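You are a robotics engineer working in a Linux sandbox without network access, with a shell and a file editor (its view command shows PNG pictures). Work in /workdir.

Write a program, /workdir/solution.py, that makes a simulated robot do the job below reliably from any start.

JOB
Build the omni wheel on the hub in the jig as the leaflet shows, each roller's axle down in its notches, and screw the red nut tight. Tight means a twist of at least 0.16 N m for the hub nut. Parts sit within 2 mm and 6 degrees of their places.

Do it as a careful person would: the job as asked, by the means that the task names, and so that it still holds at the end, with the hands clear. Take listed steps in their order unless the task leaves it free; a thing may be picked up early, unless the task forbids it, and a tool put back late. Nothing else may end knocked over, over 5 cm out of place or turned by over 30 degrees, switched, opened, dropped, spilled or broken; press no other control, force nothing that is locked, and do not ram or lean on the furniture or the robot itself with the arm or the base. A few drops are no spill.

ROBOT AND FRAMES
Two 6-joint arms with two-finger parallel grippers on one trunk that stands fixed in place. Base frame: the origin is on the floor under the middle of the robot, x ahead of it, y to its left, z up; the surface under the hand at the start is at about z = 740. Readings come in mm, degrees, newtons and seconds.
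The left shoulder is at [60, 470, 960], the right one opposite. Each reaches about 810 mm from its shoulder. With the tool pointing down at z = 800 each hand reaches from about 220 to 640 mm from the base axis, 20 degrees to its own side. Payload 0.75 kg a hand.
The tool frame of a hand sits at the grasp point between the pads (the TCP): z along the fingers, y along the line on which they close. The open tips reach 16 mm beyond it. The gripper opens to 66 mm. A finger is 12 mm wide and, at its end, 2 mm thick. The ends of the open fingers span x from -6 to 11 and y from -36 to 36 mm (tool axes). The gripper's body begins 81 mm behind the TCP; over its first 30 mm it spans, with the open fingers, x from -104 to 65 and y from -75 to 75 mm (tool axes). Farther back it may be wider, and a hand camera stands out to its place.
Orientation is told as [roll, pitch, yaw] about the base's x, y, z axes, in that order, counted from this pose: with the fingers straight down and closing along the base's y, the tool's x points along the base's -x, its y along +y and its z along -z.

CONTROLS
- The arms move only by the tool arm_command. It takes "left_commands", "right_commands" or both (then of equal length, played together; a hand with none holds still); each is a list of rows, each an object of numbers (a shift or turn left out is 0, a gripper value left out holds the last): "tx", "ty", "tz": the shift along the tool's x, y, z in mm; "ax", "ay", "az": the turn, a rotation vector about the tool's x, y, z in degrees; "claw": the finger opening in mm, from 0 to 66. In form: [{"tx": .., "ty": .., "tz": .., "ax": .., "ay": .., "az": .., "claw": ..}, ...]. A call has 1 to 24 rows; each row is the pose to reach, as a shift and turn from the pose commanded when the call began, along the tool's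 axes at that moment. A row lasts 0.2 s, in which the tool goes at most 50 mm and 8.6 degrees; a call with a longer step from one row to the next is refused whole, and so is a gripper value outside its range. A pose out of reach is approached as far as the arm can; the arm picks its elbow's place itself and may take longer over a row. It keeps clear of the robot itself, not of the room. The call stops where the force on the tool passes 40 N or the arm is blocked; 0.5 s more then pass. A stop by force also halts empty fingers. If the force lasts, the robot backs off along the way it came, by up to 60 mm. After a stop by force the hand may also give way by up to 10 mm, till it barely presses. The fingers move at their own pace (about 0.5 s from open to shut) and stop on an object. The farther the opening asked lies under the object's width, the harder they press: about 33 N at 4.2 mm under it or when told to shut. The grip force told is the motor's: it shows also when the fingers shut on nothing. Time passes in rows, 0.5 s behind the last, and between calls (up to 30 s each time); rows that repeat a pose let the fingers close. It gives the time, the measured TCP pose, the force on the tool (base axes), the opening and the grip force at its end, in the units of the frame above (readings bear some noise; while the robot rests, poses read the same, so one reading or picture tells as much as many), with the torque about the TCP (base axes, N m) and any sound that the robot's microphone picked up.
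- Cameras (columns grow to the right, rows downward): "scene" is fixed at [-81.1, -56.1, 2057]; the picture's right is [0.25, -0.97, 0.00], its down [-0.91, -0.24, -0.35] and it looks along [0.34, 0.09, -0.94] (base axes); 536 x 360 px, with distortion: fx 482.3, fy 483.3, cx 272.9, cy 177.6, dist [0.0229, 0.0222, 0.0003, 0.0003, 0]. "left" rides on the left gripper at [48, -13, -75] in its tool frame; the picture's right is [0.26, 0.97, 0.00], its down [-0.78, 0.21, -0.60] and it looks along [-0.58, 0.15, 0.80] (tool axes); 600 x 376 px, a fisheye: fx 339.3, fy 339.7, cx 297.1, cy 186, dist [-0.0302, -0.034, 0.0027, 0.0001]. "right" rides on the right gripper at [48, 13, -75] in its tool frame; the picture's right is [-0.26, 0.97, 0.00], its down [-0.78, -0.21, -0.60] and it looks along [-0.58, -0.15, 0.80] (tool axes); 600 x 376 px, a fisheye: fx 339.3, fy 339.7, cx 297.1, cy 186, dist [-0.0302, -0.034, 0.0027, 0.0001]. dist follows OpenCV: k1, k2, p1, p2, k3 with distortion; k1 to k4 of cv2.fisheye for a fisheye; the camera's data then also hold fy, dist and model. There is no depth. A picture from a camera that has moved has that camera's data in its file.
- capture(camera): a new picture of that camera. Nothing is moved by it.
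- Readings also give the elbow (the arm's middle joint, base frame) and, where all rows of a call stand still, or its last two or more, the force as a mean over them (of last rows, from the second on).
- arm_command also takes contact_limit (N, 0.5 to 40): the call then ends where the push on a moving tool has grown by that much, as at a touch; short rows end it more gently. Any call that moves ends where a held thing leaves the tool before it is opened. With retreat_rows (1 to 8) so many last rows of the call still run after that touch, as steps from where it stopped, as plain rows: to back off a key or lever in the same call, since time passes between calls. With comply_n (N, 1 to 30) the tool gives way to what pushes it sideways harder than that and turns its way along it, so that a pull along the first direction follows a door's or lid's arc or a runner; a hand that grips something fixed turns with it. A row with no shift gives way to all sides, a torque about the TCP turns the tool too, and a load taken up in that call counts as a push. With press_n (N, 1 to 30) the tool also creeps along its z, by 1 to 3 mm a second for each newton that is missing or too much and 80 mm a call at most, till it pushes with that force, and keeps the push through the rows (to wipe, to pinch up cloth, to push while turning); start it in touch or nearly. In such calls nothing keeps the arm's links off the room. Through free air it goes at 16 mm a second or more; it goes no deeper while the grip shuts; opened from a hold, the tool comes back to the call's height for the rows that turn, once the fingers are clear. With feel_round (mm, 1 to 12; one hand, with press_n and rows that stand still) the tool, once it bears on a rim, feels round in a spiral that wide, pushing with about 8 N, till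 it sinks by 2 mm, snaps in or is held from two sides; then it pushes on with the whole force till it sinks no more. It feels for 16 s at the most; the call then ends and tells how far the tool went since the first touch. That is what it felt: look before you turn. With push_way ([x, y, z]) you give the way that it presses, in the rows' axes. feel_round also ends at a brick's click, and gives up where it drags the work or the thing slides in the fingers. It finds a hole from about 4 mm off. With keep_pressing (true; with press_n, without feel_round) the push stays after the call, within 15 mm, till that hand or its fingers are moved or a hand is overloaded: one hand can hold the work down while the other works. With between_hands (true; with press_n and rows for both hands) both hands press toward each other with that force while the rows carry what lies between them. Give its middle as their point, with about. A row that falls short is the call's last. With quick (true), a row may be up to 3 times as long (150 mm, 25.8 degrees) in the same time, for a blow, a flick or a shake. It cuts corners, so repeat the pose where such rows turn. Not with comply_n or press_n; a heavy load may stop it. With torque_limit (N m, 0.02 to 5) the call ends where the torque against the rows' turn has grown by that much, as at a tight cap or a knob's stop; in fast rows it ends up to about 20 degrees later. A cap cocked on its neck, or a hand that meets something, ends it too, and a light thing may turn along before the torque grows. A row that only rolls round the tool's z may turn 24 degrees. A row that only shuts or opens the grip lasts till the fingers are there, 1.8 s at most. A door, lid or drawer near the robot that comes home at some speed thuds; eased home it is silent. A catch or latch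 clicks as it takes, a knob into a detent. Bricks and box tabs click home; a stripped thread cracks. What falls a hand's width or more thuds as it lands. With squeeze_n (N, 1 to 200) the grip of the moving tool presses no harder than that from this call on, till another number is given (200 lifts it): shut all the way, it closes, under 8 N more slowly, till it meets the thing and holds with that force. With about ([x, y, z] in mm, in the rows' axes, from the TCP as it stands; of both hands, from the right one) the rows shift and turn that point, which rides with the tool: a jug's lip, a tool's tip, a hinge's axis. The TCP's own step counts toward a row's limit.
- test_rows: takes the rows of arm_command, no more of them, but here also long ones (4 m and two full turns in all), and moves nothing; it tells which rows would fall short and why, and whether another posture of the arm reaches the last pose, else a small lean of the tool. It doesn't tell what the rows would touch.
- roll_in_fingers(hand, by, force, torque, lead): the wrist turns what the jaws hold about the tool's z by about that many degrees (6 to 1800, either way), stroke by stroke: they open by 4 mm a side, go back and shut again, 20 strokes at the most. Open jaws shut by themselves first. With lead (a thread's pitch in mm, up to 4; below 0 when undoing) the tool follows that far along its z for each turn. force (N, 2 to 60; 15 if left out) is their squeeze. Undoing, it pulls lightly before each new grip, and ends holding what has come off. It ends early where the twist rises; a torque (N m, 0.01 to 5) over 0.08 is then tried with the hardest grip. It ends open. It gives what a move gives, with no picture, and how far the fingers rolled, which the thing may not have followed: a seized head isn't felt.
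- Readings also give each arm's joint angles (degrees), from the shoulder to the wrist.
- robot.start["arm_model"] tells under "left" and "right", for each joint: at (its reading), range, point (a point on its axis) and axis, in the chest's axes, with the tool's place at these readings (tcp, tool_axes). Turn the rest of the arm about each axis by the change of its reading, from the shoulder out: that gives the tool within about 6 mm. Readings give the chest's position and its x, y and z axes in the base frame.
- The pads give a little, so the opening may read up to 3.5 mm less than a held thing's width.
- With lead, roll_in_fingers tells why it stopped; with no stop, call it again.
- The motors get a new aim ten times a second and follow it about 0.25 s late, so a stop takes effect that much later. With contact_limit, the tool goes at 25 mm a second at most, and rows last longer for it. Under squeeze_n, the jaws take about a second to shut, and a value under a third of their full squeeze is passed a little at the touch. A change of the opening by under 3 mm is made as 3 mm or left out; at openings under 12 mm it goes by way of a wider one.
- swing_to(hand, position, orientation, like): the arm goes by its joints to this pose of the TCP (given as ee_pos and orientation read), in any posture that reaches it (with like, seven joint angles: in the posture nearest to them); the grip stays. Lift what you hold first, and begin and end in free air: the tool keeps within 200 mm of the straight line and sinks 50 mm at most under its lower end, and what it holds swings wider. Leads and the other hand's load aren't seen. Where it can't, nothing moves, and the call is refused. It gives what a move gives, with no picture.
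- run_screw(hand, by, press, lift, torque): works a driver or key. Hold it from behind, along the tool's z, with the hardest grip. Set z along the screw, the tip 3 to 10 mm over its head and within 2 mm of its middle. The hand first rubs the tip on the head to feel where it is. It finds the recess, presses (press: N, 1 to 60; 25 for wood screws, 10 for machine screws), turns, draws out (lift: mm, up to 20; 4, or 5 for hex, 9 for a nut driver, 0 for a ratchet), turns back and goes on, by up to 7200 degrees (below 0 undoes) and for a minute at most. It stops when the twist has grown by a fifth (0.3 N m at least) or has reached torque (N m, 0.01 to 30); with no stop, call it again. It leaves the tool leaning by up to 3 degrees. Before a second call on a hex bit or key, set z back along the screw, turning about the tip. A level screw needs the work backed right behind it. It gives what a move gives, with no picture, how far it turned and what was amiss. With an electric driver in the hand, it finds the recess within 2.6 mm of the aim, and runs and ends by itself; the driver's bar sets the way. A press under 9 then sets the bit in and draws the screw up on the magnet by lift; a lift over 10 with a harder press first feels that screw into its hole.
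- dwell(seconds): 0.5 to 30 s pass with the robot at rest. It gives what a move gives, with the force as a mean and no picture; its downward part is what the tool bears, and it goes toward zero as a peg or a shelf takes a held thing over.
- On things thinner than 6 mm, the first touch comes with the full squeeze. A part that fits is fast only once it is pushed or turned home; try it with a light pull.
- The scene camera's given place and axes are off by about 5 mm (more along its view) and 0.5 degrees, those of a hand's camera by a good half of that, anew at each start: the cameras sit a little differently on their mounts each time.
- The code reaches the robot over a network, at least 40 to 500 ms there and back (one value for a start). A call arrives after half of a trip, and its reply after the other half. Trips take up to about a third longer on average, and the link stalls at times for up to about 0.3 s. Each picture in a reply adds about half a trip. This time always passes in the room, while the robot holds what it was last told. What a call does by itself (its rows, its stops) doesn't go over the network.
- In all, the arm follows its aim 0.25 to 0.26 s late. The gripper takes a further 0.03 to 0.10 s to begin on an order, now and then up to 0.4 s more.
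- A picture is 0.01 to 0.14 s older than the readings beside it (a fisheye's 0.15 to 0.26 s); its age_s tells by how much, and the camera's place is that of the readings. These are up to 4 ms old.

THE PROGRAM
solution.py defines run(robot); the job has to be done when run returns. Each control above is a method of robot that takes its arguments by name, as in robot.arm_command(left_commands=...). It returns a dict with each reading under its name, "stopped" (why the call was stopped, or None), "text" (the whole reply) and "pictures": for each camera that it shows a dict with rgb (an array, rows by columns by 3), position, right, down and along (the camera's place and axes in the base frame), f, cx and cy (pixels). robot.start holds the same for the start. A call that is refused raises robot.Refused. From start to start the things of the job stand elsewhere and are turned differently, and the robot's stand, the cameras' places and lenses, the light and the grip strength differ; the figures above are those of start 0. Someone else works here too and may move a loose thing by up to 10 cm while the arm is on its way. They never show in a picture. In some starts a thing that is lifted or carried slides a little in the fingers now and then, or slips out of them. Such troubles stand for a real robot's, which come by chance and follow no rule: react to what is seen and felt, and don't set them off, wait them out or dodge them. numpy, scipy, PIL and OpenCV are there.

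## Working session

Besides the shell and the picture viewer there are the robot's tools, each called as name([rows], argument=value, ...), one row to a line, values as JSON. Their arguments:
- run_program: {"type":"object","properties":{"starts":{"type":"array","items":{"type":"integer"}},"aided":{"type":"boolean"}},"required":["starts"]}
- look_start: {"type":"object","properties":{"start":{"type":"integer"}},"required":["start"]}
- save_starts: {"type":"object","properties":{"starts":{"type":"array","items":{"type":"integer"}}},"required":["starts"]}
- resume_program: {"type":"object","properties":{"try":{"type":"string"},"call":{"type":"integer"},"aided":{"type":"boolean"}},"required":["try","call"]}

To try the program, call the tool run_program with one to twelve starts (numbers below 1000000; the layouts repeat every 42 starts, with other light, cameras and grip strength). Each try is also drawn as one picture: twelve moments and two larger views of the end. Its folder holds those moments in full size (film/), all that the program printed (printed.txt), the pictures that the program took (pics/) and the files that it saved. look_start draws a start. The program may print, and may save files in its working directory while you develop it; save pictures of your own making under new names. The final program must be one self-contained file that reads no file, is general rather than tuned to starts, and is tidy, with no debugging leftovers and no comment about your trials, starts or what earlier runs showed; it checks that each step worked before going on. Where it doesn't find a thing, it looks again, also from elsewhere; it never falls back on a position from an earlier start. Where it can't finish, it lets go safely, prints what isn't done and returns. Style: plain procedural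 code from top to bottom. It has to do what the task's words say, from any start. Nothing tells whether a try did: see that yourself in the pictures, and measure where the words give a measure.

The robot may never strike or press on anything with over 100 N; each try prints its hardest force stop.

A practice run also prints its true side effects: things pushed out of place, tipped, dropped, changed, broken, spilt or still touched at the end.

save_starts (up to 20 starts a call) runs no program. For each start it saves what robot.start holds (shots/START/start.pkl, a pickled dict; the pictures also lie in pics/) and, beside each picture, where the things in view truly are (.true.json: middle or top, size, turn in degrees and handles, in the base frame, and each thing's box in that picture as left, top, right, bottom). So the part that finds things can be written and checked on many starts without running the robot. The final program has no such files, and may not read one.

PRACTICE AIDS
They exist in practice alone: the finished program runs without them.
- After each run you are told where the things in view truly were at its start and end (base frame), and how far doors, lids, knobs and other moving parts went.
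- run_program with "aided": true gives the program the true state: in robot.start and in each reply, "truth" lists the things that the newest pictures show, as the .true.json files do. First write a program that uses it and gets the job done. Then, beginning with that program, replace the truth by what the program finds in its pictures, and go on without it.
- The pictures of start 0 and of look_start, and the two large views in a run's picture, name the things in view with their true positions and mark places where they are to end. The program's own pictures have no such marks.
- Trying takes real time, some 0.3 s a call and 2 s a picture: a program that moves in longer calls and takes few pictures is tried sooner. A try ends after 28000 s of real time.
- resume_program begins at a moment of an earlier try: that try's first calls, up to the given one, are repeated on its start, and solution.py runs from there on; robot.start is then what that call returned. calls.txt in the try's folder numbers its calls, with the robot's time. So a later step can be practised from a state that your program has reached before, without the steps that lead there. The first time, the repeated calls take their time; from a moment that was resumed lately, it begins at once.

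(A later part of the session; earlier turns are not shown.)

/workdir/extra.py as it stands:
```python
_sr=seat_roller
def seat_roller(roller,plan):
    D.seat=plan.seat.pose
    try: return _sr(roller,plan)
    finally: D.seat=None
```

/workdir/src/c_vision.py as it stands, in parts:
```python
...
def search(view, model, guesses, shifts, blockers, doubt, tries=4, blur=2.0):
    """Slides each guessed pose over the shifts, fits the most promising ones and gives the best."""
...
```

```bash
cd /workdir && python3 rep.py '052*1043' '052*1049' | cut -c1-900; python3 rep.py '052*1049' | cut -c1-900; f(){ grep -v "nudge\|fit roller" runs/052_start$1/log.txt | cut -c1-150 | grep -v "set_claw\|move_straight\|let_go\|-> True" | awk -v a=$2 -v b=$3 '$1>=a && $1<=b'; echo; }; f 3033 22 66; f 1043 22 70
```

```text
052_start1043 |1 22:fetch_from 25:examine-F 68:seat_plate-F 68:put_down |2 |3 |4 221:short8.8 |5 |6 321:short7.1 327:hover-F 327:seat_roller-F 327:put_down |7 |8 |9 |10 545:plate_is_down-F 545:press_plat |11 610:!!the held thing left the tool [] 611:hover-F 611:start_nut-F 613:examine-F 615:seek_on_wh 632:!!the held thing left the tool [] 633:hover-F 633:start_nut-F 639:examine-F 641:seek_on_wh |12 |13 strokes 15
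052_start1049 |1 22:fetch_from 30:examine-F 46:put_down |2 111:put_down |3 178:put_down |4 262:short7.7 282:short8.0 299:short8.6 321:short7.8 323:seat_roller-F 323:put_down |5 |6 402:examine-F |7 442:examine-F |8 |9 534:examine-F 541:examine-F 543:seek_on_wh 543:?-F 545:seek_on_wh 545:?-F 547:seek_on_wh 547:?-F 549:examine-F 551:seek_on_wh 551:?-F 553:seek_on_wh 553:?-F 555:seek_on_wh 555:?-F 557:examine-F 559:examine-F 561:examine-F 563:examine-F |10 649:plate_is_down-F 649:press_plat |11 |12 |13 strokes 21
052_start1049 |1 22:fetch_from 30:examine-F 46:put_down |2 111:put_down |3 178:put_down |4 262:short7.7 282:short8.0 299:short8.6 321:short7.8 323:seat_roller-F 323:put_down |5 |6 402:examine-F |7 442:examine-F |8 |9 534:examine-F 541:examine-F 543:seek_on_wh 543:?-F 545:seek_on_wh 545:?-F 547:seek_on_wh 547:?-F 549:examine-F 551:seek_on_wh 551:?-F 553:seek_on_wh 553:?-F 555:seek_on_wh 555:?-F 557:examine-F 559:examine-F 561:examine-F 563:examine-F |10 649:plate_is_down-F 649:press_plat |11 |12 |13 strokes 21
  22    53 === checkpoint 1
  22    53 fetch_from_behind_hub
  22    53  examine roller[634.  36. 752.] 50
  24    62   travel left <[606.3  63.1 804.5] y153.1 t35.0> err [-3.2  0.8 -4.1] [ 0.5  0.5 -0.2] j [-35.  70.  38. -12.  39.   3.] True
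  25    62  take roller[635.  36. 752.] plan(left 23.8 w24 None)
  26    77   travel left <[611.4  66.9 792.5] y80.8 t46.3> err [-2.2 -0.1 -2.6] [ 0.3  0.3 -0.2] j [-31.  70.  47. -44.  27.  92.] True
  28    82   travel left <[618.5  65.  789.2] y80.5 t45.0> err [-1.8  1.  -2.8] [ 0.4  0.4 -0. ] j [-30.  73.  39. -42.  35.  89.] True
  30    84   travel left <[617.3  69.1 789.4] y78.1 t44.7> err [-1.3  1.6 -1.5] [ 0.3  0.1 -0.2] j [-29.  73.  39. -43.  38.  93.] True
  36    92   glide left [634.4  39.7 755.2] [ 0.3 -0.6 -0.7] 8 -> 7.7
  38    94    !! arm_command None []
  39    94   glide left [634.4  39.7 755.2] [ 0.3 -0.6 -0.7] 0.3 -> 5.0
  41    97  -> False
  41    97  survey
  43   104   travel left <[ 176.9  592.3 1008.1] y-134.0 t1.4> err [ 1.7 -0.1  0.8] [-0.2 -0.1 -0. ] j [ 45. -25. 120.  -0.  85.  -0.] True
  44   104  examine roller[634.  36. 752.] 50
  46   114   travel left <[600.4  55.4 804.5] y150.0 t35.0> err [-0.6 -1.2 -0. ] [ 0.1  0.  -0.2] j [-39.  70.  38.   5.  38. -11.] True
  47   114  take roller[621.  10. 752.] plan(right 20.2 w28 None)
  49   129   travel left <[ 176.9  592.3 1012. ] y-134.0 t1.4> err [0.  0.4 2.6] [0.1 0.  0.1] j [ 45. -25. 120.   0.  85.  -0.] True
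  51   137   travel right <[599.7 -20.7 784.8] y-104.3 t52.1> err [-4.3 -0.  -3.9] [-0.6  0.6  0.2] j [ 34.  71.  50.  65.  20. -87.] True
  53   142   travel right <[607.6 -26.3 781.1] y-107.9 t52.2> err [-3.8 -0.1 -3.2] [-0.1  0.5  0.4] j [ 34.  71.  50.  65.  17. -84.] True
  58   148   glide right [627.6  -0.8 750.8] [ 0.5  0.6 -0.6] 8 -> 7.4
  60   150   glide right [627.6  -0.8 750.8] [ 0.5  0.6 -0.6] 0.3 -> 0.9
  63   154  put_down right <[342.  48. 752.] y48.0 t0.0>
  64   159   travel right <[346.4  46.2 785.5] y-102.7 t22.7> err [1.2 2.1 2. ] [ 0.2 -0.2  0. ] j [ 52.  66.  46.  28.  64. -37.] True

  22    51 === checkpoint 1
  22    51 fetch_from_behind_hub
  22    51  examine roller[534.   8. 752.] 50
  24    60   travel left <[516.8  24.6 812.8] y150.9 t20.0> err [-2.   0.9 -3.3] [ 0.3  0.4 -0.2] j [-46.  66.  41.   2.  52. -10.] True
  25    60  -> False
  25    60  examine roller[576.  60. 752.] 50
  26    66   travel left <[555.3  72.  812.8] y150.0 t20.0> err [3.  1.6 1.2] [-0.2  0.   0.1] j [-41.  65.  43.   6.  51.  -8.] True
  27    66 locate notched plate 3
  27    66  examine notched plate[ 358. -242.  740.] 80
  29    76   travel left <[ 186.   598.1 1008.7] y-129.4 t3.9> err [1.1 0.9 2.3] [ 0.2 -0.   0.2] j [ 45. -25. 120.   0.  85.  -0.] True
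  31    83   travel right <[ 344.2 -250.   834.3] y-150.0 t5.0> err [-0.1 -1.2  0.5] [-0.3  0.4  0.2] j [ 37.  24. 109.   1.  44.  12.] True
  32    83   fit notched plate #32 662 0.91 d [-6.4  2.1 -0. ] own [-5.6  3.7 -0. ] rot [-0.9 -0.4  1.8]
  32    83 -> notched plate[ 352. -240.  740.]
  32    83 plan_move notched plate[ 352. -240.  740.] [.] -> plan(right 3.8 w34 <[444.9  30.2 771.8] y0.1 t0.1>)
  32    83 rehearse plan(right 3.8 w34 <[444.9  30.2 771.8] y0.1 t0.1>)
  33    89  travel right <[436.1  15.1 868.4] y-119.9 t20.0> err [-1.3 -0.2 -0.3] [-0.2  0.   0.1] j [51. 56. 49.  3. 57. -3.] True
  34    89  fit hub #34 245 0.75 d [-1.2  0.4 -0.3] own [-1.2  0.4 -0.3] rot [ 0.3  0.8 -0.3]
  35    90  travel right <[441.7  24.9 837.4] y-119.9 t20.0> err [-1.8 -0.8 -2.4] [-0.6  0.2 -0. ] j [51. 61. 45.  4. 56. -3.] True
  36    90  fit hub #36 245 0.69 d [0.4 0.8 0.2] own [0.4 0.8 0.2] rot [-0.  -0.2  0.2]
  36    90 take notched plate[ 352. -240.  740.] plan(right 3.8 w34 <[444.9  30.2 771.8] y0.1 t0.1>)
  38    97  travel right <[ 365.  -242.4  797.3] y-13.4 t19.2> err [2.  1.3 1.1] [ 0.  -0.2  0.3] j [  28.   42.   90.   17.   65. -142.] True
  39    97  fit notched plate #39 602 0.87 d [-2.  -1.5  2.1] own [-0.9  2.3  2.1] rot [-0.1  1.8  0.7]
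  44   101  glide right [ 349.4 -241.   747.8] [-0.3  0.  -0.9] 8 -> 7.8
  47   104  glide right [ 349.4 -241.   747.8] [-0.3  0.  -0.9] 0.3 -> 1.0
  50   108  fit notched plate #50 479 0.82 d [ 0.4 -0.3  0.6] own [-0.4 -0.3  0.6] rot [-0.  -0.1 -0. ]
  50   108 seat_plate notched plate[ 349. -243.  764.] plan(right 3.8 w34 <[444.9  30.2 771.8] y0.1 t0.1>)
  52   114  travel right <[443.9  29.4 849. ] y-120.1 t20.6> err [-1.2 -0.5 -3.1] [-0.5  0.2  0.1] j [52. 61. 42.  1. 58. -1.] True
  53   114  fit notched plate #53 479 0.82 d [-0.  -0.1 -0. ] own [-0.  -0.1 -0. ] rot [-0.  0.  0.]
  60   120  glide right [444.9  30.2 771.8] [-0. -0. -1.] 31.5 -> 31.4
  67   125  glide right [444.9  30.2 771.8] [-0. -0. -1.] 0.5 -> 25.7
  68   127 -> False
  68   127 put_down right None
  69   131  travel right <[ 602.7 -264.2  780.2] y-150.2 t20.6> err [-1.3 -1.3 -0.5] [-0.1  0.5 -0.1] j [20. 57. 64.  2. 41. -4.] True
```

```bash
cd /workdir && f(){ grep -v "nudge\|fit roller" runs/052_start$1/log.txt | cut -c1-150 | grep -v "set_claw\|move_straight\|let_go\|-> True" | awk -v a=$2 -v b=$3 '$1>=a && $1<=b'; echo; }; f 1049 528 590 | grep -v travel; grep -l "seat_plate" /dev/null; python3 - <<'E'
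import glob,re
for p in sorted(glob.glob('/workdir/runs/052*/log.txt')):
    L=open(p).read().split('\n');out=[]
    for i,l in enumerate(L):
        m=re.search(r'^ *(\d+).*glide (\w+) \[(.*?)\] \[-0. -0. -1.\] 0.5 -> ([-\d.]+)',l)
        if m and 'seat_plate' in ''.join(L[max(0,i-45):i]) and float(m[3].split()[2])<795: out.append((m[1],m[2],m[3].split()[2],m[4]))
    print(p[14:-8],out)
E
```

```text
 528   736  glide left [519.2  23.3 783.2] [-0. -0. -1.] 2 -> 2.2
 529   736  fit notched plate #529 235 0.86 d [-0.2  0.3  0.8] own [-0.2  0.3  0.8] rot [-0.  -0.1  0.4]
 532   740   fit notched plate #532 274 0.86 d [0.4 0.2 0.8] own [0.4 0.3 0.8] rot [-0.   0.  -0.1]
 532   740 === checkpoint 9
 532   740 locate roller 3
 532   740 -> roller[412.  55. 752.]
 532   740 plan_move roller[412.  55. 752.] [.] -> plan(left inf w24 <[533.5 -12.1 783.1] y-0.5 t0.1>)
 532   740 locate roller 3
 532   740  examine roller[364.  32. 752.] 50
 534   748  -> False
 534   748  survey
 538   765  examine roller[480.  56. 752.] 75
 541   777  -> False
 541   777  search_wheel roller
 543   783   seek_on_wheel left . roller[519. -12. 794.]
 543   783    fit notched plate #543 352 0.90 d [ 0.5 -0.6 -0.5] own [ 0.5 -0.6 -0.5] rot [-0.3 -0.   0. ]
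 543   783   -> False
 545   792   seek_on_wheel left . roller[466.  19. 794.]
 545   792    fit notched plate #545 498 0.83 d [1.5 0.1 0.8] own [1.5 0.1 0.8] rot [ 0.3 -0.5  0.2]
 545   792   -> False
 547   800   seek_on_wheel left . roller[466. -42. 794.]
 547   800    fit notched plate #547 436 0.87 d [-0.9 -1.3 -0. ] own [-0.9 -1.3 -0. ] rot [-0.4  0.4 -0.4]
 547   800   -> False
 547   800  examine roller[426.  32. 752.] 75
 549   808  -> False
 549   808  search_wheel roller
 551   814   seek_on_wheel left . roller[519. -12. 794.]
 551   814    fit notched plate #551 351 0.89 d [-0.4  0.8 -1.1] own [-0.4  0.8 -1.1] rot [0.2 0.  0.2]
 551   814   -> False
 553   823   seek_on_wheel left . roller[466.  19. 794.]
 553   823    fit notched plate #553 505 0.83 d [1.8 0.4 0.8] own [1.8 0.4 0.8] rot [ 0.2 -0.4  0.2]
 553   823   -> False
 555   826   seek_on_wheel left . roller[466. -42. 794.]
 555   826    fit notched plate #555 391 0.87 d [-2.5 -0.4 -2. ] own [-2.5 -0.4 -2. ] rot [-0.2  0.7 -0.4]
 555   826   -> False
 555   826  examine roller[552. 242. 752.] 75
 557   835  -> False
 557   835  examine roller[388. 242. 752.] 75
 559   841  -> False
 559   841  examine roller[574. 240. 752.] 75
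 561   848  -> False
 561   848  examine roller[444. 242. 752.] 75
 563   855  -> False
 563   855 -> roller[412.  55. 752.]
 563   855 plan_move roller[412.  55. 752.] [.] -> plan(right 2.8 w24 <[533.5 -12.1 783.1] y-0.5 t0.1>)
 563   855 take roller[412.  55. 752.] plan(right 2.8 w24 <[533.5 -12.1 783.1] y-0.5 t0.1>)
 574   884  glide right [411.3  59.9 748.9] [ 0.5  0.1 -0.9] 8 -> 7.7
 577   887  glide right [411.3  59.9 748.9] [ 0.5  0.1 -0.9] 0.3 -> 0.4
 580   890 seat_roller roller[410.  63. 778.] plan(right 2.8 w24 <[533.5 -12.1 783.1] y-0.5 t0.1>)
 580   890  hover right <[533.5 -12.1 783.1] y179.5 t10.0> 28
 584   907   fit notched plate #584 315 0.89 d [-2.4  1.6 -4.2] own [-2.4  1.6 -4.2] rot [-0.4 -0.6 -0.1]
 586   909   fit notched plate #586 360 0.90 d [-0.2  0.3  0.1] own [-0.2  0.3  0.1] rot [ 0.  -0.1  0.1]
 586   909  line_up right <[533.5 -12.1 783.1] y-0.5 t0.1> 15.5 [1.6 0.7]
 590   912   glide right [533.5 -12.1 783.1] [-0. -0. -1.] 16.5 -> 15.7

052_start1040 [('96', 'left', '771.8', '0.9'), ('482', 'right', '786.4', '1.2')]
052_start1041 [('64', 'right', '771.8', '1.1'), ('435', 'right', '786.4', '1.1')]
052_start1042 [('69', 'left', '771.8', '0.9'), ('497', 'left', '786.4', '1.3')]
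052_start1043 [('67', 'right', '771.8', '25.7'), ('115', 'right', '771.8', '-0.0'), ('539', 'right', '786.4', '1.2')]
052_start1044 [('89', 'right', '771.8', '28.8'), ('139', 'right', '771.8', '1.2'), ('529', 'right', '786.4', '0.7')]
052_start1045 [('66', 'left', '771.8', '0.2'), ('412', 'right', '786.4', '1.2')]
052_start1046 [('68', 'right', '771.8', '1.3'), ('481', 'right', '786.4', '12.1'), ('527', 'right', '786.4', '9.7')]
052_start1047 [('63', 'right', '771.8', '1.1'), ('432', 'right', '786.4', '1.2')]
052_start1048 [('65', 'left', '771.9', '0.3'), ('480', 'left', '786.5', '1.2')]
052_start1049 [('93', 'right', '771.6', '0.6'), ('643', 'right', '786.2', '1.1')]
052_start3033 [('141', 'right', '771.8', '0.1'), ('638', 'right', '786.4', '1.0')]
052_start3034 [('215', 'left', '771.8', '0.2')]
```

```bash
cd /workdir && cat src/[a-y]_*.py > solution.py && python3 unused.py; cp solution.py final_053.py; rm -rf src_053; cp -r src src_053; python3 mk.py 0 13
```

```text
long [] 1851
['job = SimpleNamespace()  # all that is known about the robot and the table during a run', "# The origin of the hub, a plate or the nut is the middle of its underside; a plate's x points", '# through a pocket. The origin of a roller is its middle, and its y is the axle.', 'SEAT = (50.0, 0.0, 11.5)  # the middle of a roller whose axle is down in the notches', '(2.5, 11.8), (5, 11.65), (7.5, 11.4), (9.85, 11.05), (10.6, 10.25)])  # (y, radius)', 'RED, YELLOW, BLUE = [0, 1], [1, 2], [2, 0]  # a strong and a weak colour channel of each paint', "TIP = 15.3  # the finger tips along the tool's z", "TIPS = np.array([3.3, 0.0, TIP])  # the point midway between them, in the tool's axes", 'TIPS_DOWN = spin("y", 180) @ shift(-TIPS)  # the tool pointing down with that point at the origin', 'FLANKS = SimpleNamespace(**{**vars(ROLLER),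 "edges": lambda eye: barrel_outline(eye, ends=False)})  # of a seated roller', 'if model.lift and guess[2, 3] < TABLE + FLANGE_TOP:  # the underside of a roller merges with its shadow', '# Each arm has three poses: its aim (what the motors are told), its reading, and its true pose,', "# which is the reading corrected by what the hand's camera last saw of the hub or the wheel.", 'FOLDED = (-25, 120, 0, 85, 0)  # the joints of a parked arm, from the shoulder on', 'TRUNK = [prism(oblong(300, 700) - (112, 0), TABLE, 838)]  # the slab that carries the arms, with a margin', 'SPARES = np.array([18.0, 12.0, 6.0])  # how much wider than a part the fingers may open,', 'SPARE_COSTS = np.array([0.0, 0.7, 3.0])  # and what each choice costs', 'STROKE_STEP = 6  # degrees between the poses of a stroke that turns the nut', 'if other.model is thing.model and apart < 15:  # the neighbour was measured instead, so the two change places', 'if view and thing.model in PLATES:  # a plate may hide the wheel', 'TWIST = 0.24  # N m at which the nut counts as tight, with a good margin']
```

run_program(starts=[4200,4201,4202,4203,4204,4205,4206,4207,4208,4211,4212,4213], aided=false)

```text
start 4200: the program ran to its end; ended at 1111 s after 719 calls; force stops 0; side effects: none; picture: runs/054_start4200/film.png
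truly, at the start (base frame, mm): notched plate middle [354.0, -203.0, 747.0], turned -7.0 degrees; star plate middle [511.0, -94.0, 748.0], turned 75.0 degrees; rubber roller middle [399.0, 320.0, 752.0], turned -122.0 degrees; rubber roller middle [576.0, 162.0, 752.0], turned 13.0 degrees; rubber roller middle [362.0, -50.0, 752.0], turned 2.0 degrees; rubber roller middle [278.0, 310.0, 752.0], turned -11.0 degrees; rubber roller middle [307.0, -5.0, 752.0], turned 162.0 degrees; rubber roller middle [418.0, 219.0, 761.0], turned 142.0 degrees; rubber roller middle [527.0, 77.0, 752.0], turned 63.0 degrees; rubber roller middle [646.0, 276.0, 752.0], turned -48.0 degrees; hub nut middle [287.0, -59.0, 747.0], turned -79.0 degrees; wheel hub middle [440.0, 30.0, 782.0], turned -90.0 degrees; parts board middle [430.0, 205.0, 746.0], turned -90.0 degrees; red lead middle [393.0, -415.0, 743.0]; red plug middle [487.0, -391.0, 746.0], turned -90.0 degrees; leaflet middle [732.0, -52.0, 873.0], turned -86.0 degrees
truly, at the end (base frame, mm): notched plate middle [439.0, 30.0, 779.0], turned -90.0 degrees; star plate middle [440.0, 31.0, 795.0], turned 91.0 degrees; rubber roller middle [390.0, 31.0, 784.0], turned -179.0 degrees; rubber roller middle [489.0, 32.0, 784.0], turned 1.0 degrees; rubber roller middle [474.0, 66.0, 784.0], turned 46.0 degrees; rubber roller middle [440.0, -19.0, 784.0], turned -89.0 degrees; rubber roller middle [475.0, -4.0, 784.0], turned 136.0 degrees; rubber roller middle [439.0, 80.0, 784.0], turned 91.0 degrees; rubber roller middle [404.0, -5.0, 784.0], turned 46.0 degrees; rubber roller middle [404.0, 65.0, 784.0], turned 136.0 degrees; hub nut middle [440.0, 30.0, 812.0], turned 4.0 degrees; black lead middle [389.0, -520.0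, 743.0]; red lead middle [393.0, -415.0, 743.0]; black plug middle [487.0, -544.0, 746.0], turned -90.0 degrees; black plug middle [487.0, -496.0, 746.0], turned -90.0 degrees; red plug middle [487.0, -439.0, 746.0], turned -90.0 degrees
ck 1 call 22 t 54
ck 2 call 66 t 120
ck 3 call 109 t 190
ck 4 call 144 t 235
ck 5 call 180 t 283
ck 6 call 215 t 328
ck 7 call 283 t 404
ck 8 call 334 t 464
ck 9 call 371 t 511
ck 10 call 410 t 571
ck 11 call 453 t 625
ck 12 call 717 t 1101
ck 13 call 719 t 1111

start 4201: the program ran to its end; ended at 1246 s after 754 calls; force stops 0; side effects: none; picture: runs/054_start4201/film.png
truly, at the start (base frame, mm): notched plate middle [520.0, -298.0, 747.0], turned 67.0 degrees; star plate middle [545.0, -137.0, 748.0], turned -95.0 degrees; rubber roller middle [389.0, 49.0, 752.0], turned 115.0 degrees; rubber roller middle [661.0, 235.0, 752.0], turned 163.0 degrees; rubber roller middle [412.0, 179.0, 761.0], turned -17.0 degrees; rubber roller middle [399.0, -34.0, 752.0], turned -108.0 degrees; rubber roller middle [312.0, 94.0, 752.0], turned -74.0 degrees; rubber roller middle [460.0, 263.0, 752.0], turned 123.0 degrees; rubber roller middle [402.0, 267.0, 752.0], turned -142.0 degrees; rubber roller middle [537.0, 65.0, 752.0], turned 5.0 degrees; hub nut middle [382.0, -245.0, 747.0], turned 71.0 degrees; wheel hub middle [490.0, -20.0, 782.0], turned -90.0 degrees; parts board middle [480.0, 155.0, 746.0], turned -90.0 degrees
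truly, at the end (base frame, mm): notched plate middle [490.0, -20.0, 779.0], turned 88.0 degrees; star plate middle [490.0, -20.0, 795.0], turned -92.0 degrees; rubber roller middle [523.0, -57.0, 784.0], turned 133.0 degrees; rubber roller middle [457.0, 17.0, 784.0], turned -47.0 degrees; rubber roller middle [539.0, -22.0, 784.0], turned -2.0 degrees; rubber roller middle [454.0, -54.0, 784.0], turned -138.0 degrees; rubber roller middle [487.0, -69.0, 784.0], turned -92.0 degrees; rubber roller middle [526.0, 14.0, 784.0], turned 43.0 degrees; rubber roller middle [440.0, -17.0, 784.0], turned 178.0 degrees; rubber roller middle [492.0, 30.0, 784.0], turned 88.0 degrees; hub nut middle [490.0, -20.0, 812.0], turned 49.0 degrees; black lead middle [439.0, -570.0, 743.0]; red lead middle [443.0, -465.0, 743.0]; black plug middle [537.0, -594.0, 746.0], turned -90.0 degrees
ck 1 call 22 t 54
ck 2 call 65 t 115
ck 3 call 106 t 185
ck 4 call 145 t 234
ck 5 call 184 t 281
ck 6 call 217 t 327
ck 7 call 254 t 389
ck 8 call 301 t 445
ck 9 call 344 t 524
ck 10 call 423 t 645
ck 11 call 464 t 702
ck 12 call 752 t 1238
ck 13 call 754 t 1246

start 4202: the program ran to its end; ended at 1113 s after 700 calls; force stops 0; side effects: none; picture: runs/054_start4202/film.png
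truly, at the start (base frame, mm): notched plate middle [381.0, -249.0, 747.0], turned -7.0 degrees; star plate middle [529.0, -341.0, 748.0], turned 81.0 degrees; rubber roller middle [356.0, -72.0, 752.0], turned 114.0 degrees; rubber roller middle [584.0, 38.0, 752.0], turned 126.0 degrees; rubber roller middle [388.0, 206.0, 752.0], turned 158.0 degrees; rubber roller middle [657.0, 196.0, 752.0], turned -140.0 degrees; rubber roller middle [562.0, -85.0, 752.0], turned -133.0 degrees; rubber roller middle [499.0, -106.0, 752.0], turned 149.0 degrees; rubber roller middle [489.0, -165.0, 752.0], turned 26.0 degrees; rubber roller middle [313.0, 94.0, 761.0], turned 65.0 degrees; hub nut middle [578.0, -200.0, 747.0], turned 79.0 degrees; parts board middle [430.0, 105.0, 746.0], turned -90.0 degrees; wheel hub middle [440.0, -70.0, 782.0], turned -90.0 degrees; red plug middle [486.0, -491.0, 746.0], turned -90.0 degrees; red lead middle [393.0, -515.0, 743.0]; leaflet middle [717.0, -107.0, 873.0], turned -90.0 degrees
truly, at the end (base frame, mm): notched plate middle [440.0, -70.0, 779.0], turned -1.0 degrees; star plate middle [440.0, -70.0, 795.0], turned 90.0 degrees; rubber roller middle [490.0, -71.0, 784.0], turned 180.0 degrees; rubber roller middle [476.0, -36.0, 784.0], turned -136.0 degrees; rubber roller middle [405.0, -35.0, 784.0], turned 134.0 degrees; rubber roller middle [475.0, -106.0, 784.0], turned 135.0 degrees; rubber roller middle [441.0, -21.0, 784.0], turned -91.0 degrees; rubber roller middle [405.0, -106.0, 784.0], turned -135.0 degrees; rubber roller middle [391.0, -70.0, 784.0], turned -1.0 degrees; rubber roller middle [440.0, -121.0, 784.0], turned 89.0 degrees; hub nut middle [440.0, -70.0, 812.0], turned -177.0 degrees; black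 lead middle [388.0, -620.0, 743.0]; red lead middle [393.0, -515.0, 743.0]; black plug middle [487.0, -596.0, 746.0], turned -90.0 degrees; red plug middle [486.0, -539.0, 746.0], turned -90.0 degrees; black plug middle [487.0, -644.0, 746.0], turned -90.0 degrees
ck 1 call 22 t 54
ck 2 call 69 t 121
ck 3 call 144 t 236
ck 4 call 176 t 278
ck 5 call 215 t 334
ck 6 call 258 t 393
ck 7 call 324 t 483
ck 8 call 358 t 527
ck 9 call 417 t 589
ck 10 call 481 t 695
ck 11 call 523 t 752
ck 12 call 698 t 1102
ck 13 call 700 t 1113

start 4203: the program ran to its end; ended at 985 s after 623 calls; force stops 0; side effects: none; picture: runs/054_start4203/film.png
truly, at the start (base frame, mm): notched plate middle [537.0, -219.0, 747.0], turned -158.0 degrees; star plate middle [353.0, -3.0, 748.0], turned -3.0 degrees; rubber roller middle [524.0, 98.0, 752.0], turned -66.0 degrees; rubber roller middle [317.0, 151.0, 752.0], turned -46.0 degrees; rubber roller middle [614.0, 66.0, 752.0], turned 163.0 degrees; rubber roller middle [494.0, 221.0, 761.0], turned -27.0 degrees; rubber roller middle [355.0, 90.0, 752.0], turned 179.0 degrees; rubber roller middle [632.0, 304.0, 752.0], turned -15.0 degrees; rubber roller middle [504.0, -115.0, 752.0], turned -77.0 degrees; rubber roller middle [388.0, 223.0, 761.0], turned -178.0 degrees; hub nut middle [458.0, 315.0, 747.0], turned 135.0 degrees; parts board middle [492.0, 201.0, 746.0], turned -91.0 degrees; wheel hub middle [490.0, 30.0, 782.0], turned -90.0 degrees
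truly, at the end (base frame, mm): notched plate middle [490.0, 30.0, 779.0], turned -93.0 degrees; star plate middle [490.0, 30.0, 800.0], turned -1.0 degrees; rubber roller middle [456.0, 67.0, 784.0], turned 132.0 degrees; rubber roller middle [440.0, 32.0, 784.0], turned -3.0 degrees; rubber roller middle [454.0, -4.0, 784.0], turned -137.0 degrees; rubber roller middle [540.0, 29.0, 784.0], turned -2.0 degrees; rubber roller middle [527.0, 65.0, 789.0], turned -139.0 degrees; rubber roller middle [492.0, 80.0, 784.0], turned 87.0 degrees; rubber roller middle [488.0, -20.0, 784.0], turned -92.0 degrees; rubber roller middle [524.0, -6.0, 784.0], turned 133.0 degrees; hub nut middle [458.0, 315.0, 747.0], turned 135.0 degrees; wheel hub middle [490.0, 30.0, 782.0], turned -91.0 degrees; parts board middle [493.0, 201.0, 746.0], turned -91.0 degrees; leaflet middle [780.0, -98.0, 873.0], turned -99.0 degrees; black lead middle [439.0, -520.0, 743.0]; red lead middle [443.0, -415.0, 743.0]
ck 1 call 22 t 56
ck 2 call 72 t 143
ck 3 call 110 t 215
ck 4 call 176 t 303
ck 5 call 218 t 365
ck 6 call 288 t 486
ck 7 call 326 t 551
ck 8 call 385 t 624
ck 9 call 423 t 675
ck 10 call 484 t 786
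~~~^^
  File "solution.py", line 1814, in mount_star_plate
    bring(STAR, [job.top.pose @ shift(UP * NOTCHED_HEIGHT)], seat_plate)
    ~~~~~^^^^^^^^^^^^^^^^^^^^^^^^^^^^^^^^^^^^^^^^^^^^^^^^^^^^^^^^^^^^^^^
  File "solution.py", line 1625, in bring
    if plan.seat and seat_it(thing, plan):
                     ~~~~~~~^^^^^^^^^^^^^
  File "solution.py", line 1889, in g
    try: r=f(*a,**k)
           ~^^^^^^^^
  File "solution.py", line 1570, in seat_plate
    settle_plate(hand, plate, frame)
    ~~~~~~~~~~~~^^^^^^^^^^^^^^^^^^^^
  File "solution.py", line 1587, in settle_plate
    raise Trouble("the %s sticks on the hub" % plate.model.name)
<run_path>.Trouble: the star plate sticks on the hub

start 4204: the program ran to its end; ended at 940 s after 575 calls; force stops 0; side effects: none; picture: runs/054_start4204/film.png
truly, at the start (base frame, mm): notched plate middle [325.0, -338.0, 747.0], turned -77.0 degrees; star plate middle [480.0, -360.0, 748.0], turned 0.0 degrees; rubber roller middle [417.0, -17.0, 761.0], turned -78.0 degrees; rubber roller middle [339.0, -211.0, 752.0], turned -53.0 degrees; rubber roller middle [565.0, -257.0, 752.0], turned -76.0 degrees; rubber roller middle [281.0, -138.0, 752.0], turned 177.0 degrees; rubber roller middle [565.0, -139.0, 752.0], turned -16.0 degrees; rubber roller middle [482.0, 134.0, 752.0], turned -146.0 degrees; rubber roller middle [386.0, 132.0, 752.0], turned 83.0 degrees; rubber roller middle [579.0, -10.0, 752.0], turned -6.0 degrees; hub nut middle [340.0, -94.0, 747.0], turned -124.0 degrees; parts board middle [409.0, 24.0, 746.0], turned -90.0 degrees; wheel hub middle [440.0, -170.0, 782.0], turned -90.0 degrees; leaflet middle [732.0, -117.0, 873.0], turned -82.0 degrees; red lead middle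 [393.0, -615.0, 743.0]; red plug middle [486.0, -591.0, 746.0], turned -90.0 degrees
truly, at the end (base frame, mm): notched plate middle [440.0, -170.0, 779.0], turned -91.0 degrees; star plate middle [440.0, -170.0, 795.0], turned 0.0 degrees; rubber roller middle [490.0, -171.0, 784.0], turned -1.0 degrees; rubber roller middle [440.0, -220.0, 784.0], turned -91.0 degrees; rubber roller middle [476.0, -135.0, 784.0], turned -136.0 degrees; rubber roller middle [475.0, -205.0, 784.0], turned 134.0 degrees; rubber roller middle [441.0, -120.0, 784.0], turned -91.0 degrees; rubber roller middle [391.0, -169.0, 784.0], turned 179.0 degrees; rubber roller middle [406.0, -134.0, 784.0], turned -46.0 degrees; rubber roller middle [405.0, -205.0, 784.0], turned 44.0 degrees; hub nut middle [440.0, -170.0, 812.0], turned -54.0 degrees; red lead middle [393.0, -615.0, 743.0]; black lead middle [388.0, -720.0, 743.0]; red plug middle [486.0, -591.0, 746.0], turned -90.0 degrees; red plug middle [486.0, -639.0, 746.0], turned -90.0 degrees; black plug middle [487.0, -696.0, 746.0], turned -90.0 degrees
ck 1 call 22 t 54
ck 2 call 69 t 117
ck 3 call 103 t 158
ck 4 call 137 t 205
ck 5 call 172 t 257
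ck 6 call 207 t 302
ck 7 call 248 t 364
ck 8 call 312 t 466
ck 9 call 347 t 507
ck 10 call 379 t 547
ck 11 call 421 t 602
ck 12 call 572 t 925
ck 13 call 575 t 940

start 4205: the program ran to its end; ended at 1583 s after 1346 calls; force stops 1, the hardest at 54 N; side effects: none; picture: runs/054_start4205/film.png
truly, at the start (base frame, mm): notched plate middle [395.0, -292.0, 747.0], turned 60.0 degrees; star plate middle [572.0, -269.0, 748.0], turned -179.0 degrees; rubber roller middle [534.0, -129.0, 752.0], turned 87.0 degrees; rubber roller middle [412.0, -146.0, 752.0], turned 158.0 degrees; rubber roller middle [564.0, 99.0, 761.0], turned 125.0 degrees; rubber roller middle [411.0, -45.0, 752.0], turned 84.0 degrees; rubber roller middle [383.0, 264.0, 752.0], turned -150.0 degrees; rubber roller middle [323.0, 144.0, 752.0], turned -159.0 degrees; rubber roller middle [505.0, 73.0, 761.0], turned 15.0 degrees; rubber roller middle [686.0, 262.0, 752.0], turned -85.0 degrees; hub nut middle [305.0, -131.0, 747.0], turned -70.0 degrees; parts board middle [494.0, 128.0, 746.0], turned -81.0 degrees; wheel hub middle [490.0, -20.0, 782.0], turned -90.0 degrees
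truly, at the end (base frame, mm): notched plate middle [490.0, -20.0, 779.0], turned -2.0 degrees; star plate middle [571.0, 46.0, 778.0], turned -179.0 degrees; rubber roller middle [489.0, -70.0, 784.0], turned 88.0 degrees; rubber roller middle [524.0, -57.0, 784.0], turned 133.0 degrees; rubber roller middle [492.0, 30.0, 784.0], turned 88.0 degrees; rubber roller middle [469.0, -39.0, 790.0], turned 30.0 degrees; rubber roller middle [456.0, 17.0, 784.0], turned 133.0 degrees; rubber roller middle [540.0, -22.0, 784.0], turned 178.0 degrees; rubber roller middle [440.0, -18.0, 784.0], turned -2.0 degrees; rubber roller middle [526.0, 14.0, 784.0], turned -137.0 degrees; hub nut middle [334.0, -9.0, 747.0], turned -20.0 degrees; wheel hub middle [490.0, -20.0, 782.0], turned -92.0 degrees; parts board middle [494.0, 128.0, 746.0], turned -81.0 degrees; leaflet middle [785.0, -19.0, 873.0], turned -83.0 degrees
ck 1 call 22 t 48
ck 2 call 65 t 101
ck 3 call 106 t 148
ck 4 call 142 t 191
ck 5 call 177 t 236
ck 6 call 244 t 292
ck 7 call 289 t 345
ck 8 call 331 t 385
ck 9 call 370 t 425
ck 10 call 406 t 470
ck 11 call 523 t 599
y(Rob(robot))
         ~~~~^^^^^^^^^^^^
  File "solution.py", line 1940, in body
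    steps[k]();checkpoint(k+1)
    ~~~~~~~~^^
  File "solution.py", line 1937, in <lambda>
    steps=[lambda:prepare(robot),mount_notched_plate]+[mount_roller]*8+[lambda:(mount_rollers(),mount_star_plate()),lambda:mount_nut(),clear_hands]
                                                                                                                           ~~~~~~~~~^^
  File "solution.py", line 1820, in mount_nut
    nut = bring(NUT, [seat], start_nut)
  File "solution.py", line 1631, in bring
    raise Trouble("the %s would not go into place" % model.name)
<run_path>.Trouble: the nut would not go into place

start 4206: the program ran to its end; ended at 1009 s after 712 calls; force stops 0; side effects: none; picture: runs/054_start4206/film.png
truly, at the start (base frame, mm): notched plate middle [398.0, -59.0, 747.0], turned -168.0 degrees; star plate middle [570.0, -114.0, 748.0], turned -9.0 degrees; rubber roller middle [527.0, 191.0, 752.0], turned -101.0 degrees; rubber roller middle [540.0, 393.0, 752.0], turned 141.0 degrees; rubber roller middle [396.0, 70.0, 752.0], turned -72.0 degrees; rubber roller middle [413.0, 175.0, 752.0], turned 36.0 degrees; rubber roller middle [590.0, 120.0, 752.0], turned 97.0 degrees; rubber roller middle [430.0, 407.0, 752.0], turned -166.0 degrees; rubber roller middle [601.0, 35.0, 752.0], turned 3.0 degrees; rubber roller middle [601.0, 296.0, 761.0], turned 141.0 degrees; hub nut middle [333.0, 136.0, 747.0], turned 23.0 degrees; wheel hub middle [490.0, 130.0, 782.0], turned -90.0 degrees; parts board middle [474.0, 283.0, 746.0], turned -93.0 degrees; red lead middle [443.0, -315.0, 743.0]
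truly, at the end (base frame, mm): notched plate middle [490.0, 130.0, 779.0], turned 178.0 degrees; star plate middle [490.0, 130.0, 795.0], turned -2.0 degrees; rubber roller middle [454.0, 96.0, 784.0], turned 43.0 degrees; rubber roller middle [524.0, 94.0, 784.0], turned -46.0 degrees; rubber roller middle [440.0, 131.0, 784.0], turned 179.0 degrees; rubber roller middle [526.0, 164.0, 784.0], turned 43.0 degrees; rubber roller middle [540.0, 128.0, 784.0], turned -2.0 degrees; rubber roller middle [492.0, 180.0, 784.0], turned -92.0 degrees; rubber roller middle [489.0, 80.0, 784.0], turned 88.0 degrees; rubber roller middle [456.0, 166.0, 784.0], turned -46.0 degrees; hub nut middle [490.0, 130.0, 812.0], turned 130.0 degrees; black lead middle [438.0, -420.0, 743.0]
ck 1 call 22 t 50
ck 2 call 91 t 140
ck 3 call 129 t 185
ck 4 call 163 t 223
ck 5 call 224 t 300
ck 6 call 260 t 341
ck 7 call 293 t 373
ck 8 call 331 t 411
ck 9 call 365 t 450
ck 10 call 473 t 597
ck 11 call 556 t 712
ck 12 call 710 t 1001
ck 13 call 712 t 1009

start 4207: the program ran to its end; ended at 1460 s after 769 calls; force stops 0; side effects: none; picture: runs/054_start4207/film.png
truly, at the start (base frame, mm): notched plate middle [397.0, -198.0, 747.0], turned 0.0 degrees; star plate middle [554.0, -240.0, 748.0], turned 30.0 degrees; rubber roller middle [649.0, 222.0, 752.0], turned -50.0 degrees; rubber roller middle [287.0, 82.0, 752.0], turned 171.0 degrees; rubber roller middle [518.0, 192.0, 761.0], turned 170.0 degrees; rubber roller middle [625.0, 68.0, 752.0], turned -151.0 degrees; rubber roller middle [650.0, 309.0, 752.0], turned -42.0 degrees; rubber roller middle [520.0, 318.0, 752.0], turned 126.0 degrees; rubber roller middle [371.0, 192.0, 761.0], turned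 40.0 degrees; rubber roller middle [457.0, 108.0, 752.0], turned -63.0 degrees; hub nut middle [361.0, 57.0, 747.0], turned -21.0 degrees; wheel hub middle [490.0, 30.0, 782.0], turned -90.0 degrees; parts board middle [480.0, 205.0, 746.0], turned -90.0 degrees; red lead middle [443.0, -415.0, 743.0]; leaflet middle [769.0, -60.0, 873.0], turned -90.0 degrees
truly, at the end (base frame, mm): notched plate middle [490.0, 30.0, 779.0], turned 90.0 degrees; star plate middle [490.0, 30.0, 795.0], turned 0.0 degrees; rubber roller middle [455.0, -4.0, 784.0], turned -135.0 degrees; rubber roller middle [489.0, -19.0, 784.0], turned 90.0 degrees; rubber roller middle [526.0, 65.0, 784.0], turned 45.0 degrees; rubber roller middle [526.0, -4.0, 784.0], turned -45.0 degrees; rubber roller middle [441.0, 30.0, 784.0], turned 180.0 degrees; rubber roller middle [455.0, 65.0, 784.0], turned 135.0 degrees; rubber roller middle [540.0, 30.0, 784.0], turned 180.0 degrees; rubber roller middle [491.0, 80.0, 784.0], turned -90.0 degrees; hub nut middle [490.0, 30.0, 812.0], turned -4.0 degrees; black lead middle [438.0, -520.0, 743.0]; red lead middle [443.0, -415.0, 743.0]; black plug middle [537.0, -544.0, 746.0], turned -90.0 degrees
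ck 1 call 22 t 59
ck 2 call 69 t 152
ck 3 call 109 t 223
ck 4 call 143 t 273
ck 5 call 176 t 321
ck 6 call 208 t 369
ck 7 call 242 t 425
ck 8 call 280 t 494
ck 9 call 319 t 564
ck 10 call 386 t 692
ck 11 call 483 t 878
ck 12 call 767 t 1449
ck 13 call 769 t 1460

start 4208: the program ran to its end; ended at 931 s after 641 calls; force stops 0; side effects: none; picture: runs/054_start4208/film.png
truly, at the start (base frame, mm): notched plate middle [287.0, -245.0, 747.0], turned 32.0 degrees; star plate middle [489.0, -96.0, 748.0], turned -155.0 degrees; rubber roller middle [366.0, 195.0, 761.0], turned 24.0 degrees; rubber roller middle [530.0, 160.0, 752.0], turned 175.0 degrees; rubber roller middle [461.0, 244.0, 761.0], turned -73.0 degrees; rubber roller middle [362.0, 364.0, 752.0], turned 84.0 degrees; rubber roller middle [297.0, 102.0, 752.0], turned 143.0 degrees; rubber roller middle [209.0, 95.0, 752.0], turned 153.0 degrees; rubber roller middle [543.0, 219.0, 752.0], turned 6.0 degrees; rubber roller middle [448.0, 361.0, 752.0], turned 54.0 degrees; hub nut middle [467.0, 110.0, 747.0], turned -173.0 degrees; wheel hub middle [390.0, 80.0, 782.0], turned -90.0 degrees; parts board middle [364.0, 239.0, 746.0], turned -88.0 degrees; red plug middle [437.0, -341.0, 746.0], turned -90.0 degrees; red lead middle [343.0, -365.0, 743.0]; leaflet middle [689.0, 153.0, 873.0], turned -88.0 degrees
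truly, at the end (base frame, mm): notched plate middle [390.0, 80.0, 779.0], turned -89.0 degrees; star plate middle [390.0, 80.0, 795.0], turned -89.0 degrees; rubber roller middle [424.0, 116.0, 784.0], turned 46.0 degrees; rubber roller middle [354.0, 115.0, 784.0], turned 135.0 degrees; rubber roller middle [356.0, 44.0, 784.0], turned -135.0 degrees; rubber roller middle [426.0, 46.0, 784.0], turned -45.0 degrees; rubber roller middle [390.0, 130.0, 784.0], turned -89.0 degrees; rubber roller middle [340.0, 80.0, 784.0], turned 0.0 degrees; rubber roller middle [391.0, 31.0, 784.0], turned 91.0 degrees; rubber roller middle [440.0, 81.0, 784.0], turned 1.0 degrees; hub nut middle [390.0, 80.0, 812.0], turned -122.0 degrees; black lead middle [338.0, -470.0, 743.0]; black plug middle [437.0, -494.0, 746.0], turned -90.0 degrees; red lead middle [343.0, -365.0, 743.0]; black plug middle [437.0, -446.0, 746.0], turned -90.0 degrees; red plug middle [437.0, -389.0, 746.0], turned -90.0 degrees
ck 1 call 22 t 52
ck 2 call 119 t 187
ck 3 call 156 t 229
ck 4 call 192 t 271
ck 5 call 223 t 304
ck 6 call 260 t 348
ck 7 call 292 t 380
ck 8 call 330 t 446
ck 9 call 370 t 486
ck 10 call 404 t 520
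ck 11 call 469 t 599
ck 12 call 639 t 922
ck 13 call 641 t 931

start 4211: the program ran to its end; ended at 1455 s after 777 calls; force stops 0; side effects: none; picture: runs/054_start4211/film.png
truly, at the start (base frame, mm): notched plate middle [401.0, -140.0, 747.0], turned 124.0 degrees; star plate middle [568.0, -123.0, 748.0], turned -84.0 degrees; rubber roller middle [322.0, 307.0, 752.0], turned 141.0 degrees; rubber roller middle [608.0, 88.0, 752.0], turned -82.0 degrees; rubber roller middle [362.0, -6.0, 752.0], turned -173.0 degrees; rubber roller middle [389.0, 318.0, 752.0], turned 58.0 degrees; rubber roller middle [482.0, 103.0, 752.0], turned 46.0 degrees; rubber roller middle [615.0, -11.0, 752.0], turned 119.0 degrees; rubber roller middle [500.0, 217.0, 761.0], turned 36.0 degrees; rubber roller middle [604.0, 148.0, 761.0], turned -95.0 degrees; hub nut middle [376.0, 47.0, 747.0], turned -83.0 degrees; parts board middle [480.0, 205.0, 746.0], turned -90.0 degrees; wheel hub middle [490.0, 30.0, 782.0], turned -90.0 degrees
truly, at the end (base frame, mm): notched plate middle [490.0, 30.0, 779.0], turned 87.0 degrees; star plate middle [490.0, 30.0, 795.0], turned -92.0 degrees; rubber roller middle [457.0, 67.0, 784.0], turned 132.0 degrees; rubber roller middle [540.0, 27.0, 784.0], turned 177.0 degrees; rubber roller middle [441.0, 33.0, 784.0], turned 177.0 degrees; rubber roller middle [487.0, -20.0, 784.0], turned -93.0 degrees; rubber roller middle [493.0, 80.0, 784.0], turned 87.0 degrees; rubber roller middle [453.0, -3.0, 784.0], turned 42.0 degrees; rubber roller middle [523.0, -7.0, 784.0], turned -48.0 degrees; rubber roller middle [527.0, 63.0, 784.0], turned -137.0 degrees; hub nut middle [490.0, 30.0, 812.0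], turned -63.0 degrees; black lead middle [439.0, -520.0, 743.0]; red lead middle [443.0, -415.0, 743.0]; black plug middle [537.0, -544.0, 746.0], turned -90.0 degrees
ck 1 call 22 t 59
ck 2 call 99 t 218
ck 3 call 140 t 275
ck 4 call 183 t 366
ck 5 call 216 t 417
ck 6 call 250 t 471
ck 7 call 320 t 586
ck 8 call 354 t 636
ck 9 call 390 t 694
ck 10 call 454 t 813
ck 11 call 502 t 885
ck 12 call 775 t 1444
ck 13 call 777 t 1455

start 4212: the program ran to its end; ended at 1177 s after 691 calls; force stops 0; side effects: none; picture: runs/054_start4212/film.png
truly, at the start (base frame, mm): notched plate middle [364.0, -190.0, 747.0], turned 15.0 degrees; star plate middle [557.0, -166.0, 748.0], turned -6.0 degrees; rubber roller middle [525.0, 177.0, 753.0], turned -5.0 degrees; rubber roller middle [598.0, 136.0, 752.0], turned -93.0 degrees; rubber roller middle [312.0, 275.0, 752.0], turned -63.0 degrees; rubber roller middle [427.0, 360.0, 752.0], turned -93.0 degrees; rubber roller middle [649.0, 195.0, 752.0], turned 172.0 degrees; rubber roller middle [365.0, 61.0, 752.0], turned -153.0 degrees; rubber roller middle [534.0, 352.0, 752.0], turned -174.0 degrees; rubber roller middle [400.0, -25.0, 752.0], turned -134.0 degrees; hub nut middle [468.0, -48.0, 747.0], turned 128.0 degrees; parts board middle [480.0, 255.0, 746.0], turned -90.0 degrees; wheel hub middle [490.0, 80.0, 782.0], turned -90.0 degrees; red lead middle [443.0, -365.0, 743.0]; red plug middle [536.0, -341.0, 746.0], turned -90.0 degrees
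truly, at the end (base frame, mm): notched plate middle [490.0, 80.0, 779.0], turned -91.0 degrees; star plate middle [490.0, 80.0, 795.0], turned 89.0 degrees; rubber roller middle [489.0, 31.0, 784.0], turned 89.0 degrees; rubber roller middle [539.0, 79.0, 784.0], turned 179.0 degrees; rubber roller middle [456.0, 116.0, 784.0], turned -46.0 degrees; rubber roller middle [524.0, 45.0, 784.0], turned -46.0 degrees; rubber roller middle [491.0, 130.0, 784.0], turned 89.0 degrees; rubber roller middle [454.0, 46.0, 784.0], turned -136.0 degrees; rubber roller middle [440.0, 81.0, 784.0], turned 179.0 degrees; rubber roller middle [526.0, 114.0, 784.0], turned -136.0 degrees; hub nut middle [490.0, 80.0, 812.0], turned -167.0 degrees; black lead middle [438.0, -470.0, 743.0]; red lead middle [443.0, -365.0, 743.0]
ck 1 call 22 t 56
ck 2 call 90 t 172
ck 3 call 126 t 233
ck 4 call 162 t 281
ck 5 call 199 t 332
ck 6 call 233 t 380
ck 7 call 270 t 426
ck 8 call 305 t 474
ck 9 call 341 t 524
ck 10 call 389 t 582
ck 11 call 444 t 674
ck 12 call 689 t 1168
ck 13 call 691 t 1177

start 4213: the program ran to its end; ended at 1299 s after 600 calls; force stops 0; side effects: none; picture: runs/054_start4213/film.png
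truly, at the start (base frame, mm): notched plate middle [439.0, -192.0, 747.0], turned 169.0 degrees; star plate middle [599.0, -180.0, 748.0], turned 177.0 degrees; rubber roller middle [501.0, 358.0, 752.0], turned 164.0 degrees; rubber roller middle [581.0, -11.0, 752.0], turned -114.0 degrees; rubber roller middle [632.0, 174.0, 752.0], turned -171.0 degrees; rubber roller middle [351.0, 303.0, 752.0], turned 172.0 degrees; rubber roller middle [426.0, 9.0, 752.0], turned 116.0 degrees; rubber roller middle [446.0, 126.0, 752.0], turned 49.0 degrees; rubber roller middle [571.0, 222.0, 761.0], turned 93.0 degrees; rubber roller middle [644.0, 53.0, 752.0], turned 166.0 degrees; hub nut middle [419.0, 365.0, 747.0], turned -169.0 degrees; wheel hub middle [540.0, 80.0, 782.0], turned -90.0 degrees; parts board middle [530.0, 255.0, 746.0], turned -90.0 degrees; red lead middle [493.0, -365.0, 743.0]
truly, at the end (base frame, mm): notched plate middle [540.0, 80.0, 779.0], turned 179.0 degrees; star plate middle [616.0, -228.0, 748.0], turned 178.0 degrees; rubber roller middle [490.0, 82.0, 784.0], turned 178.0 degrees; rubber roller middle [506.0, 116.0, 784.0], turned -47.0 degrees; rubber roller middle [590.0, 79.0, 784.0], turned 179.0 degrees; rubber roller middle [504.0, 46.0, 784.0], turned -136.0 degrees; rubber roller middle [541.0, 130.0, 784.0], turned 89.0 degrees; rubber roller middle [539.0, 30.0, 784.0], turned 89.0 degrees; rubber roller middle [576.0, 115.0, 784.0], turned 44.0 degrees; rubber roller middle [644.0, 53.0, 752.0], turned 166.0 degrees; hub nut middle [419.0, 365.0, 747.0], turned -169.0 degrees; red plug middle [586.0, -341.0, 746.0], turned -90.0 degrees; red plug middle [586.0, -389.0, 746.0], turned -90.0 degrees; black plug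 middle [587.0, -446.0, 746.0], turned -90.0 degrees; black plug middle [587.0, -494.0, 746.0], turned -90.0 degrees; red lead middle [493.0, -365.0, 743.0]
ck 1 call 22 t 50
ck 2 call 95 t 182
ck 3 call 159 t 281
ck 4 call 193 t 321
ck 5 call 227 t 366
ck 6 call 286 t 427
ck 7 call 345 t 488
ck 8 call 382 t 527
ck 9 call 416 t 562
Traceback (most recent call last):
  File "solution.py", line 1927, in dev_run
    try: body(Rob(robot))
         ~~~~^^^^^^^^^^^^
  File "solution.py", line 1940, in body
    steps[k]();checkpoint(k+1)
    ~~~~~~~~^^
  File "solution.py", line 1793, in mount_roller
    bring(ROLLER, empty, seat_roller)
    ~~~~~^^^^^^^^^^^^^^^^^^^^^^^^^^^^
  File "solution.py", line 1631, in bring
    raise Trouble("the %s would not go into place" % model.name)
<run_path>.Trouble: the roller would not go into place
```

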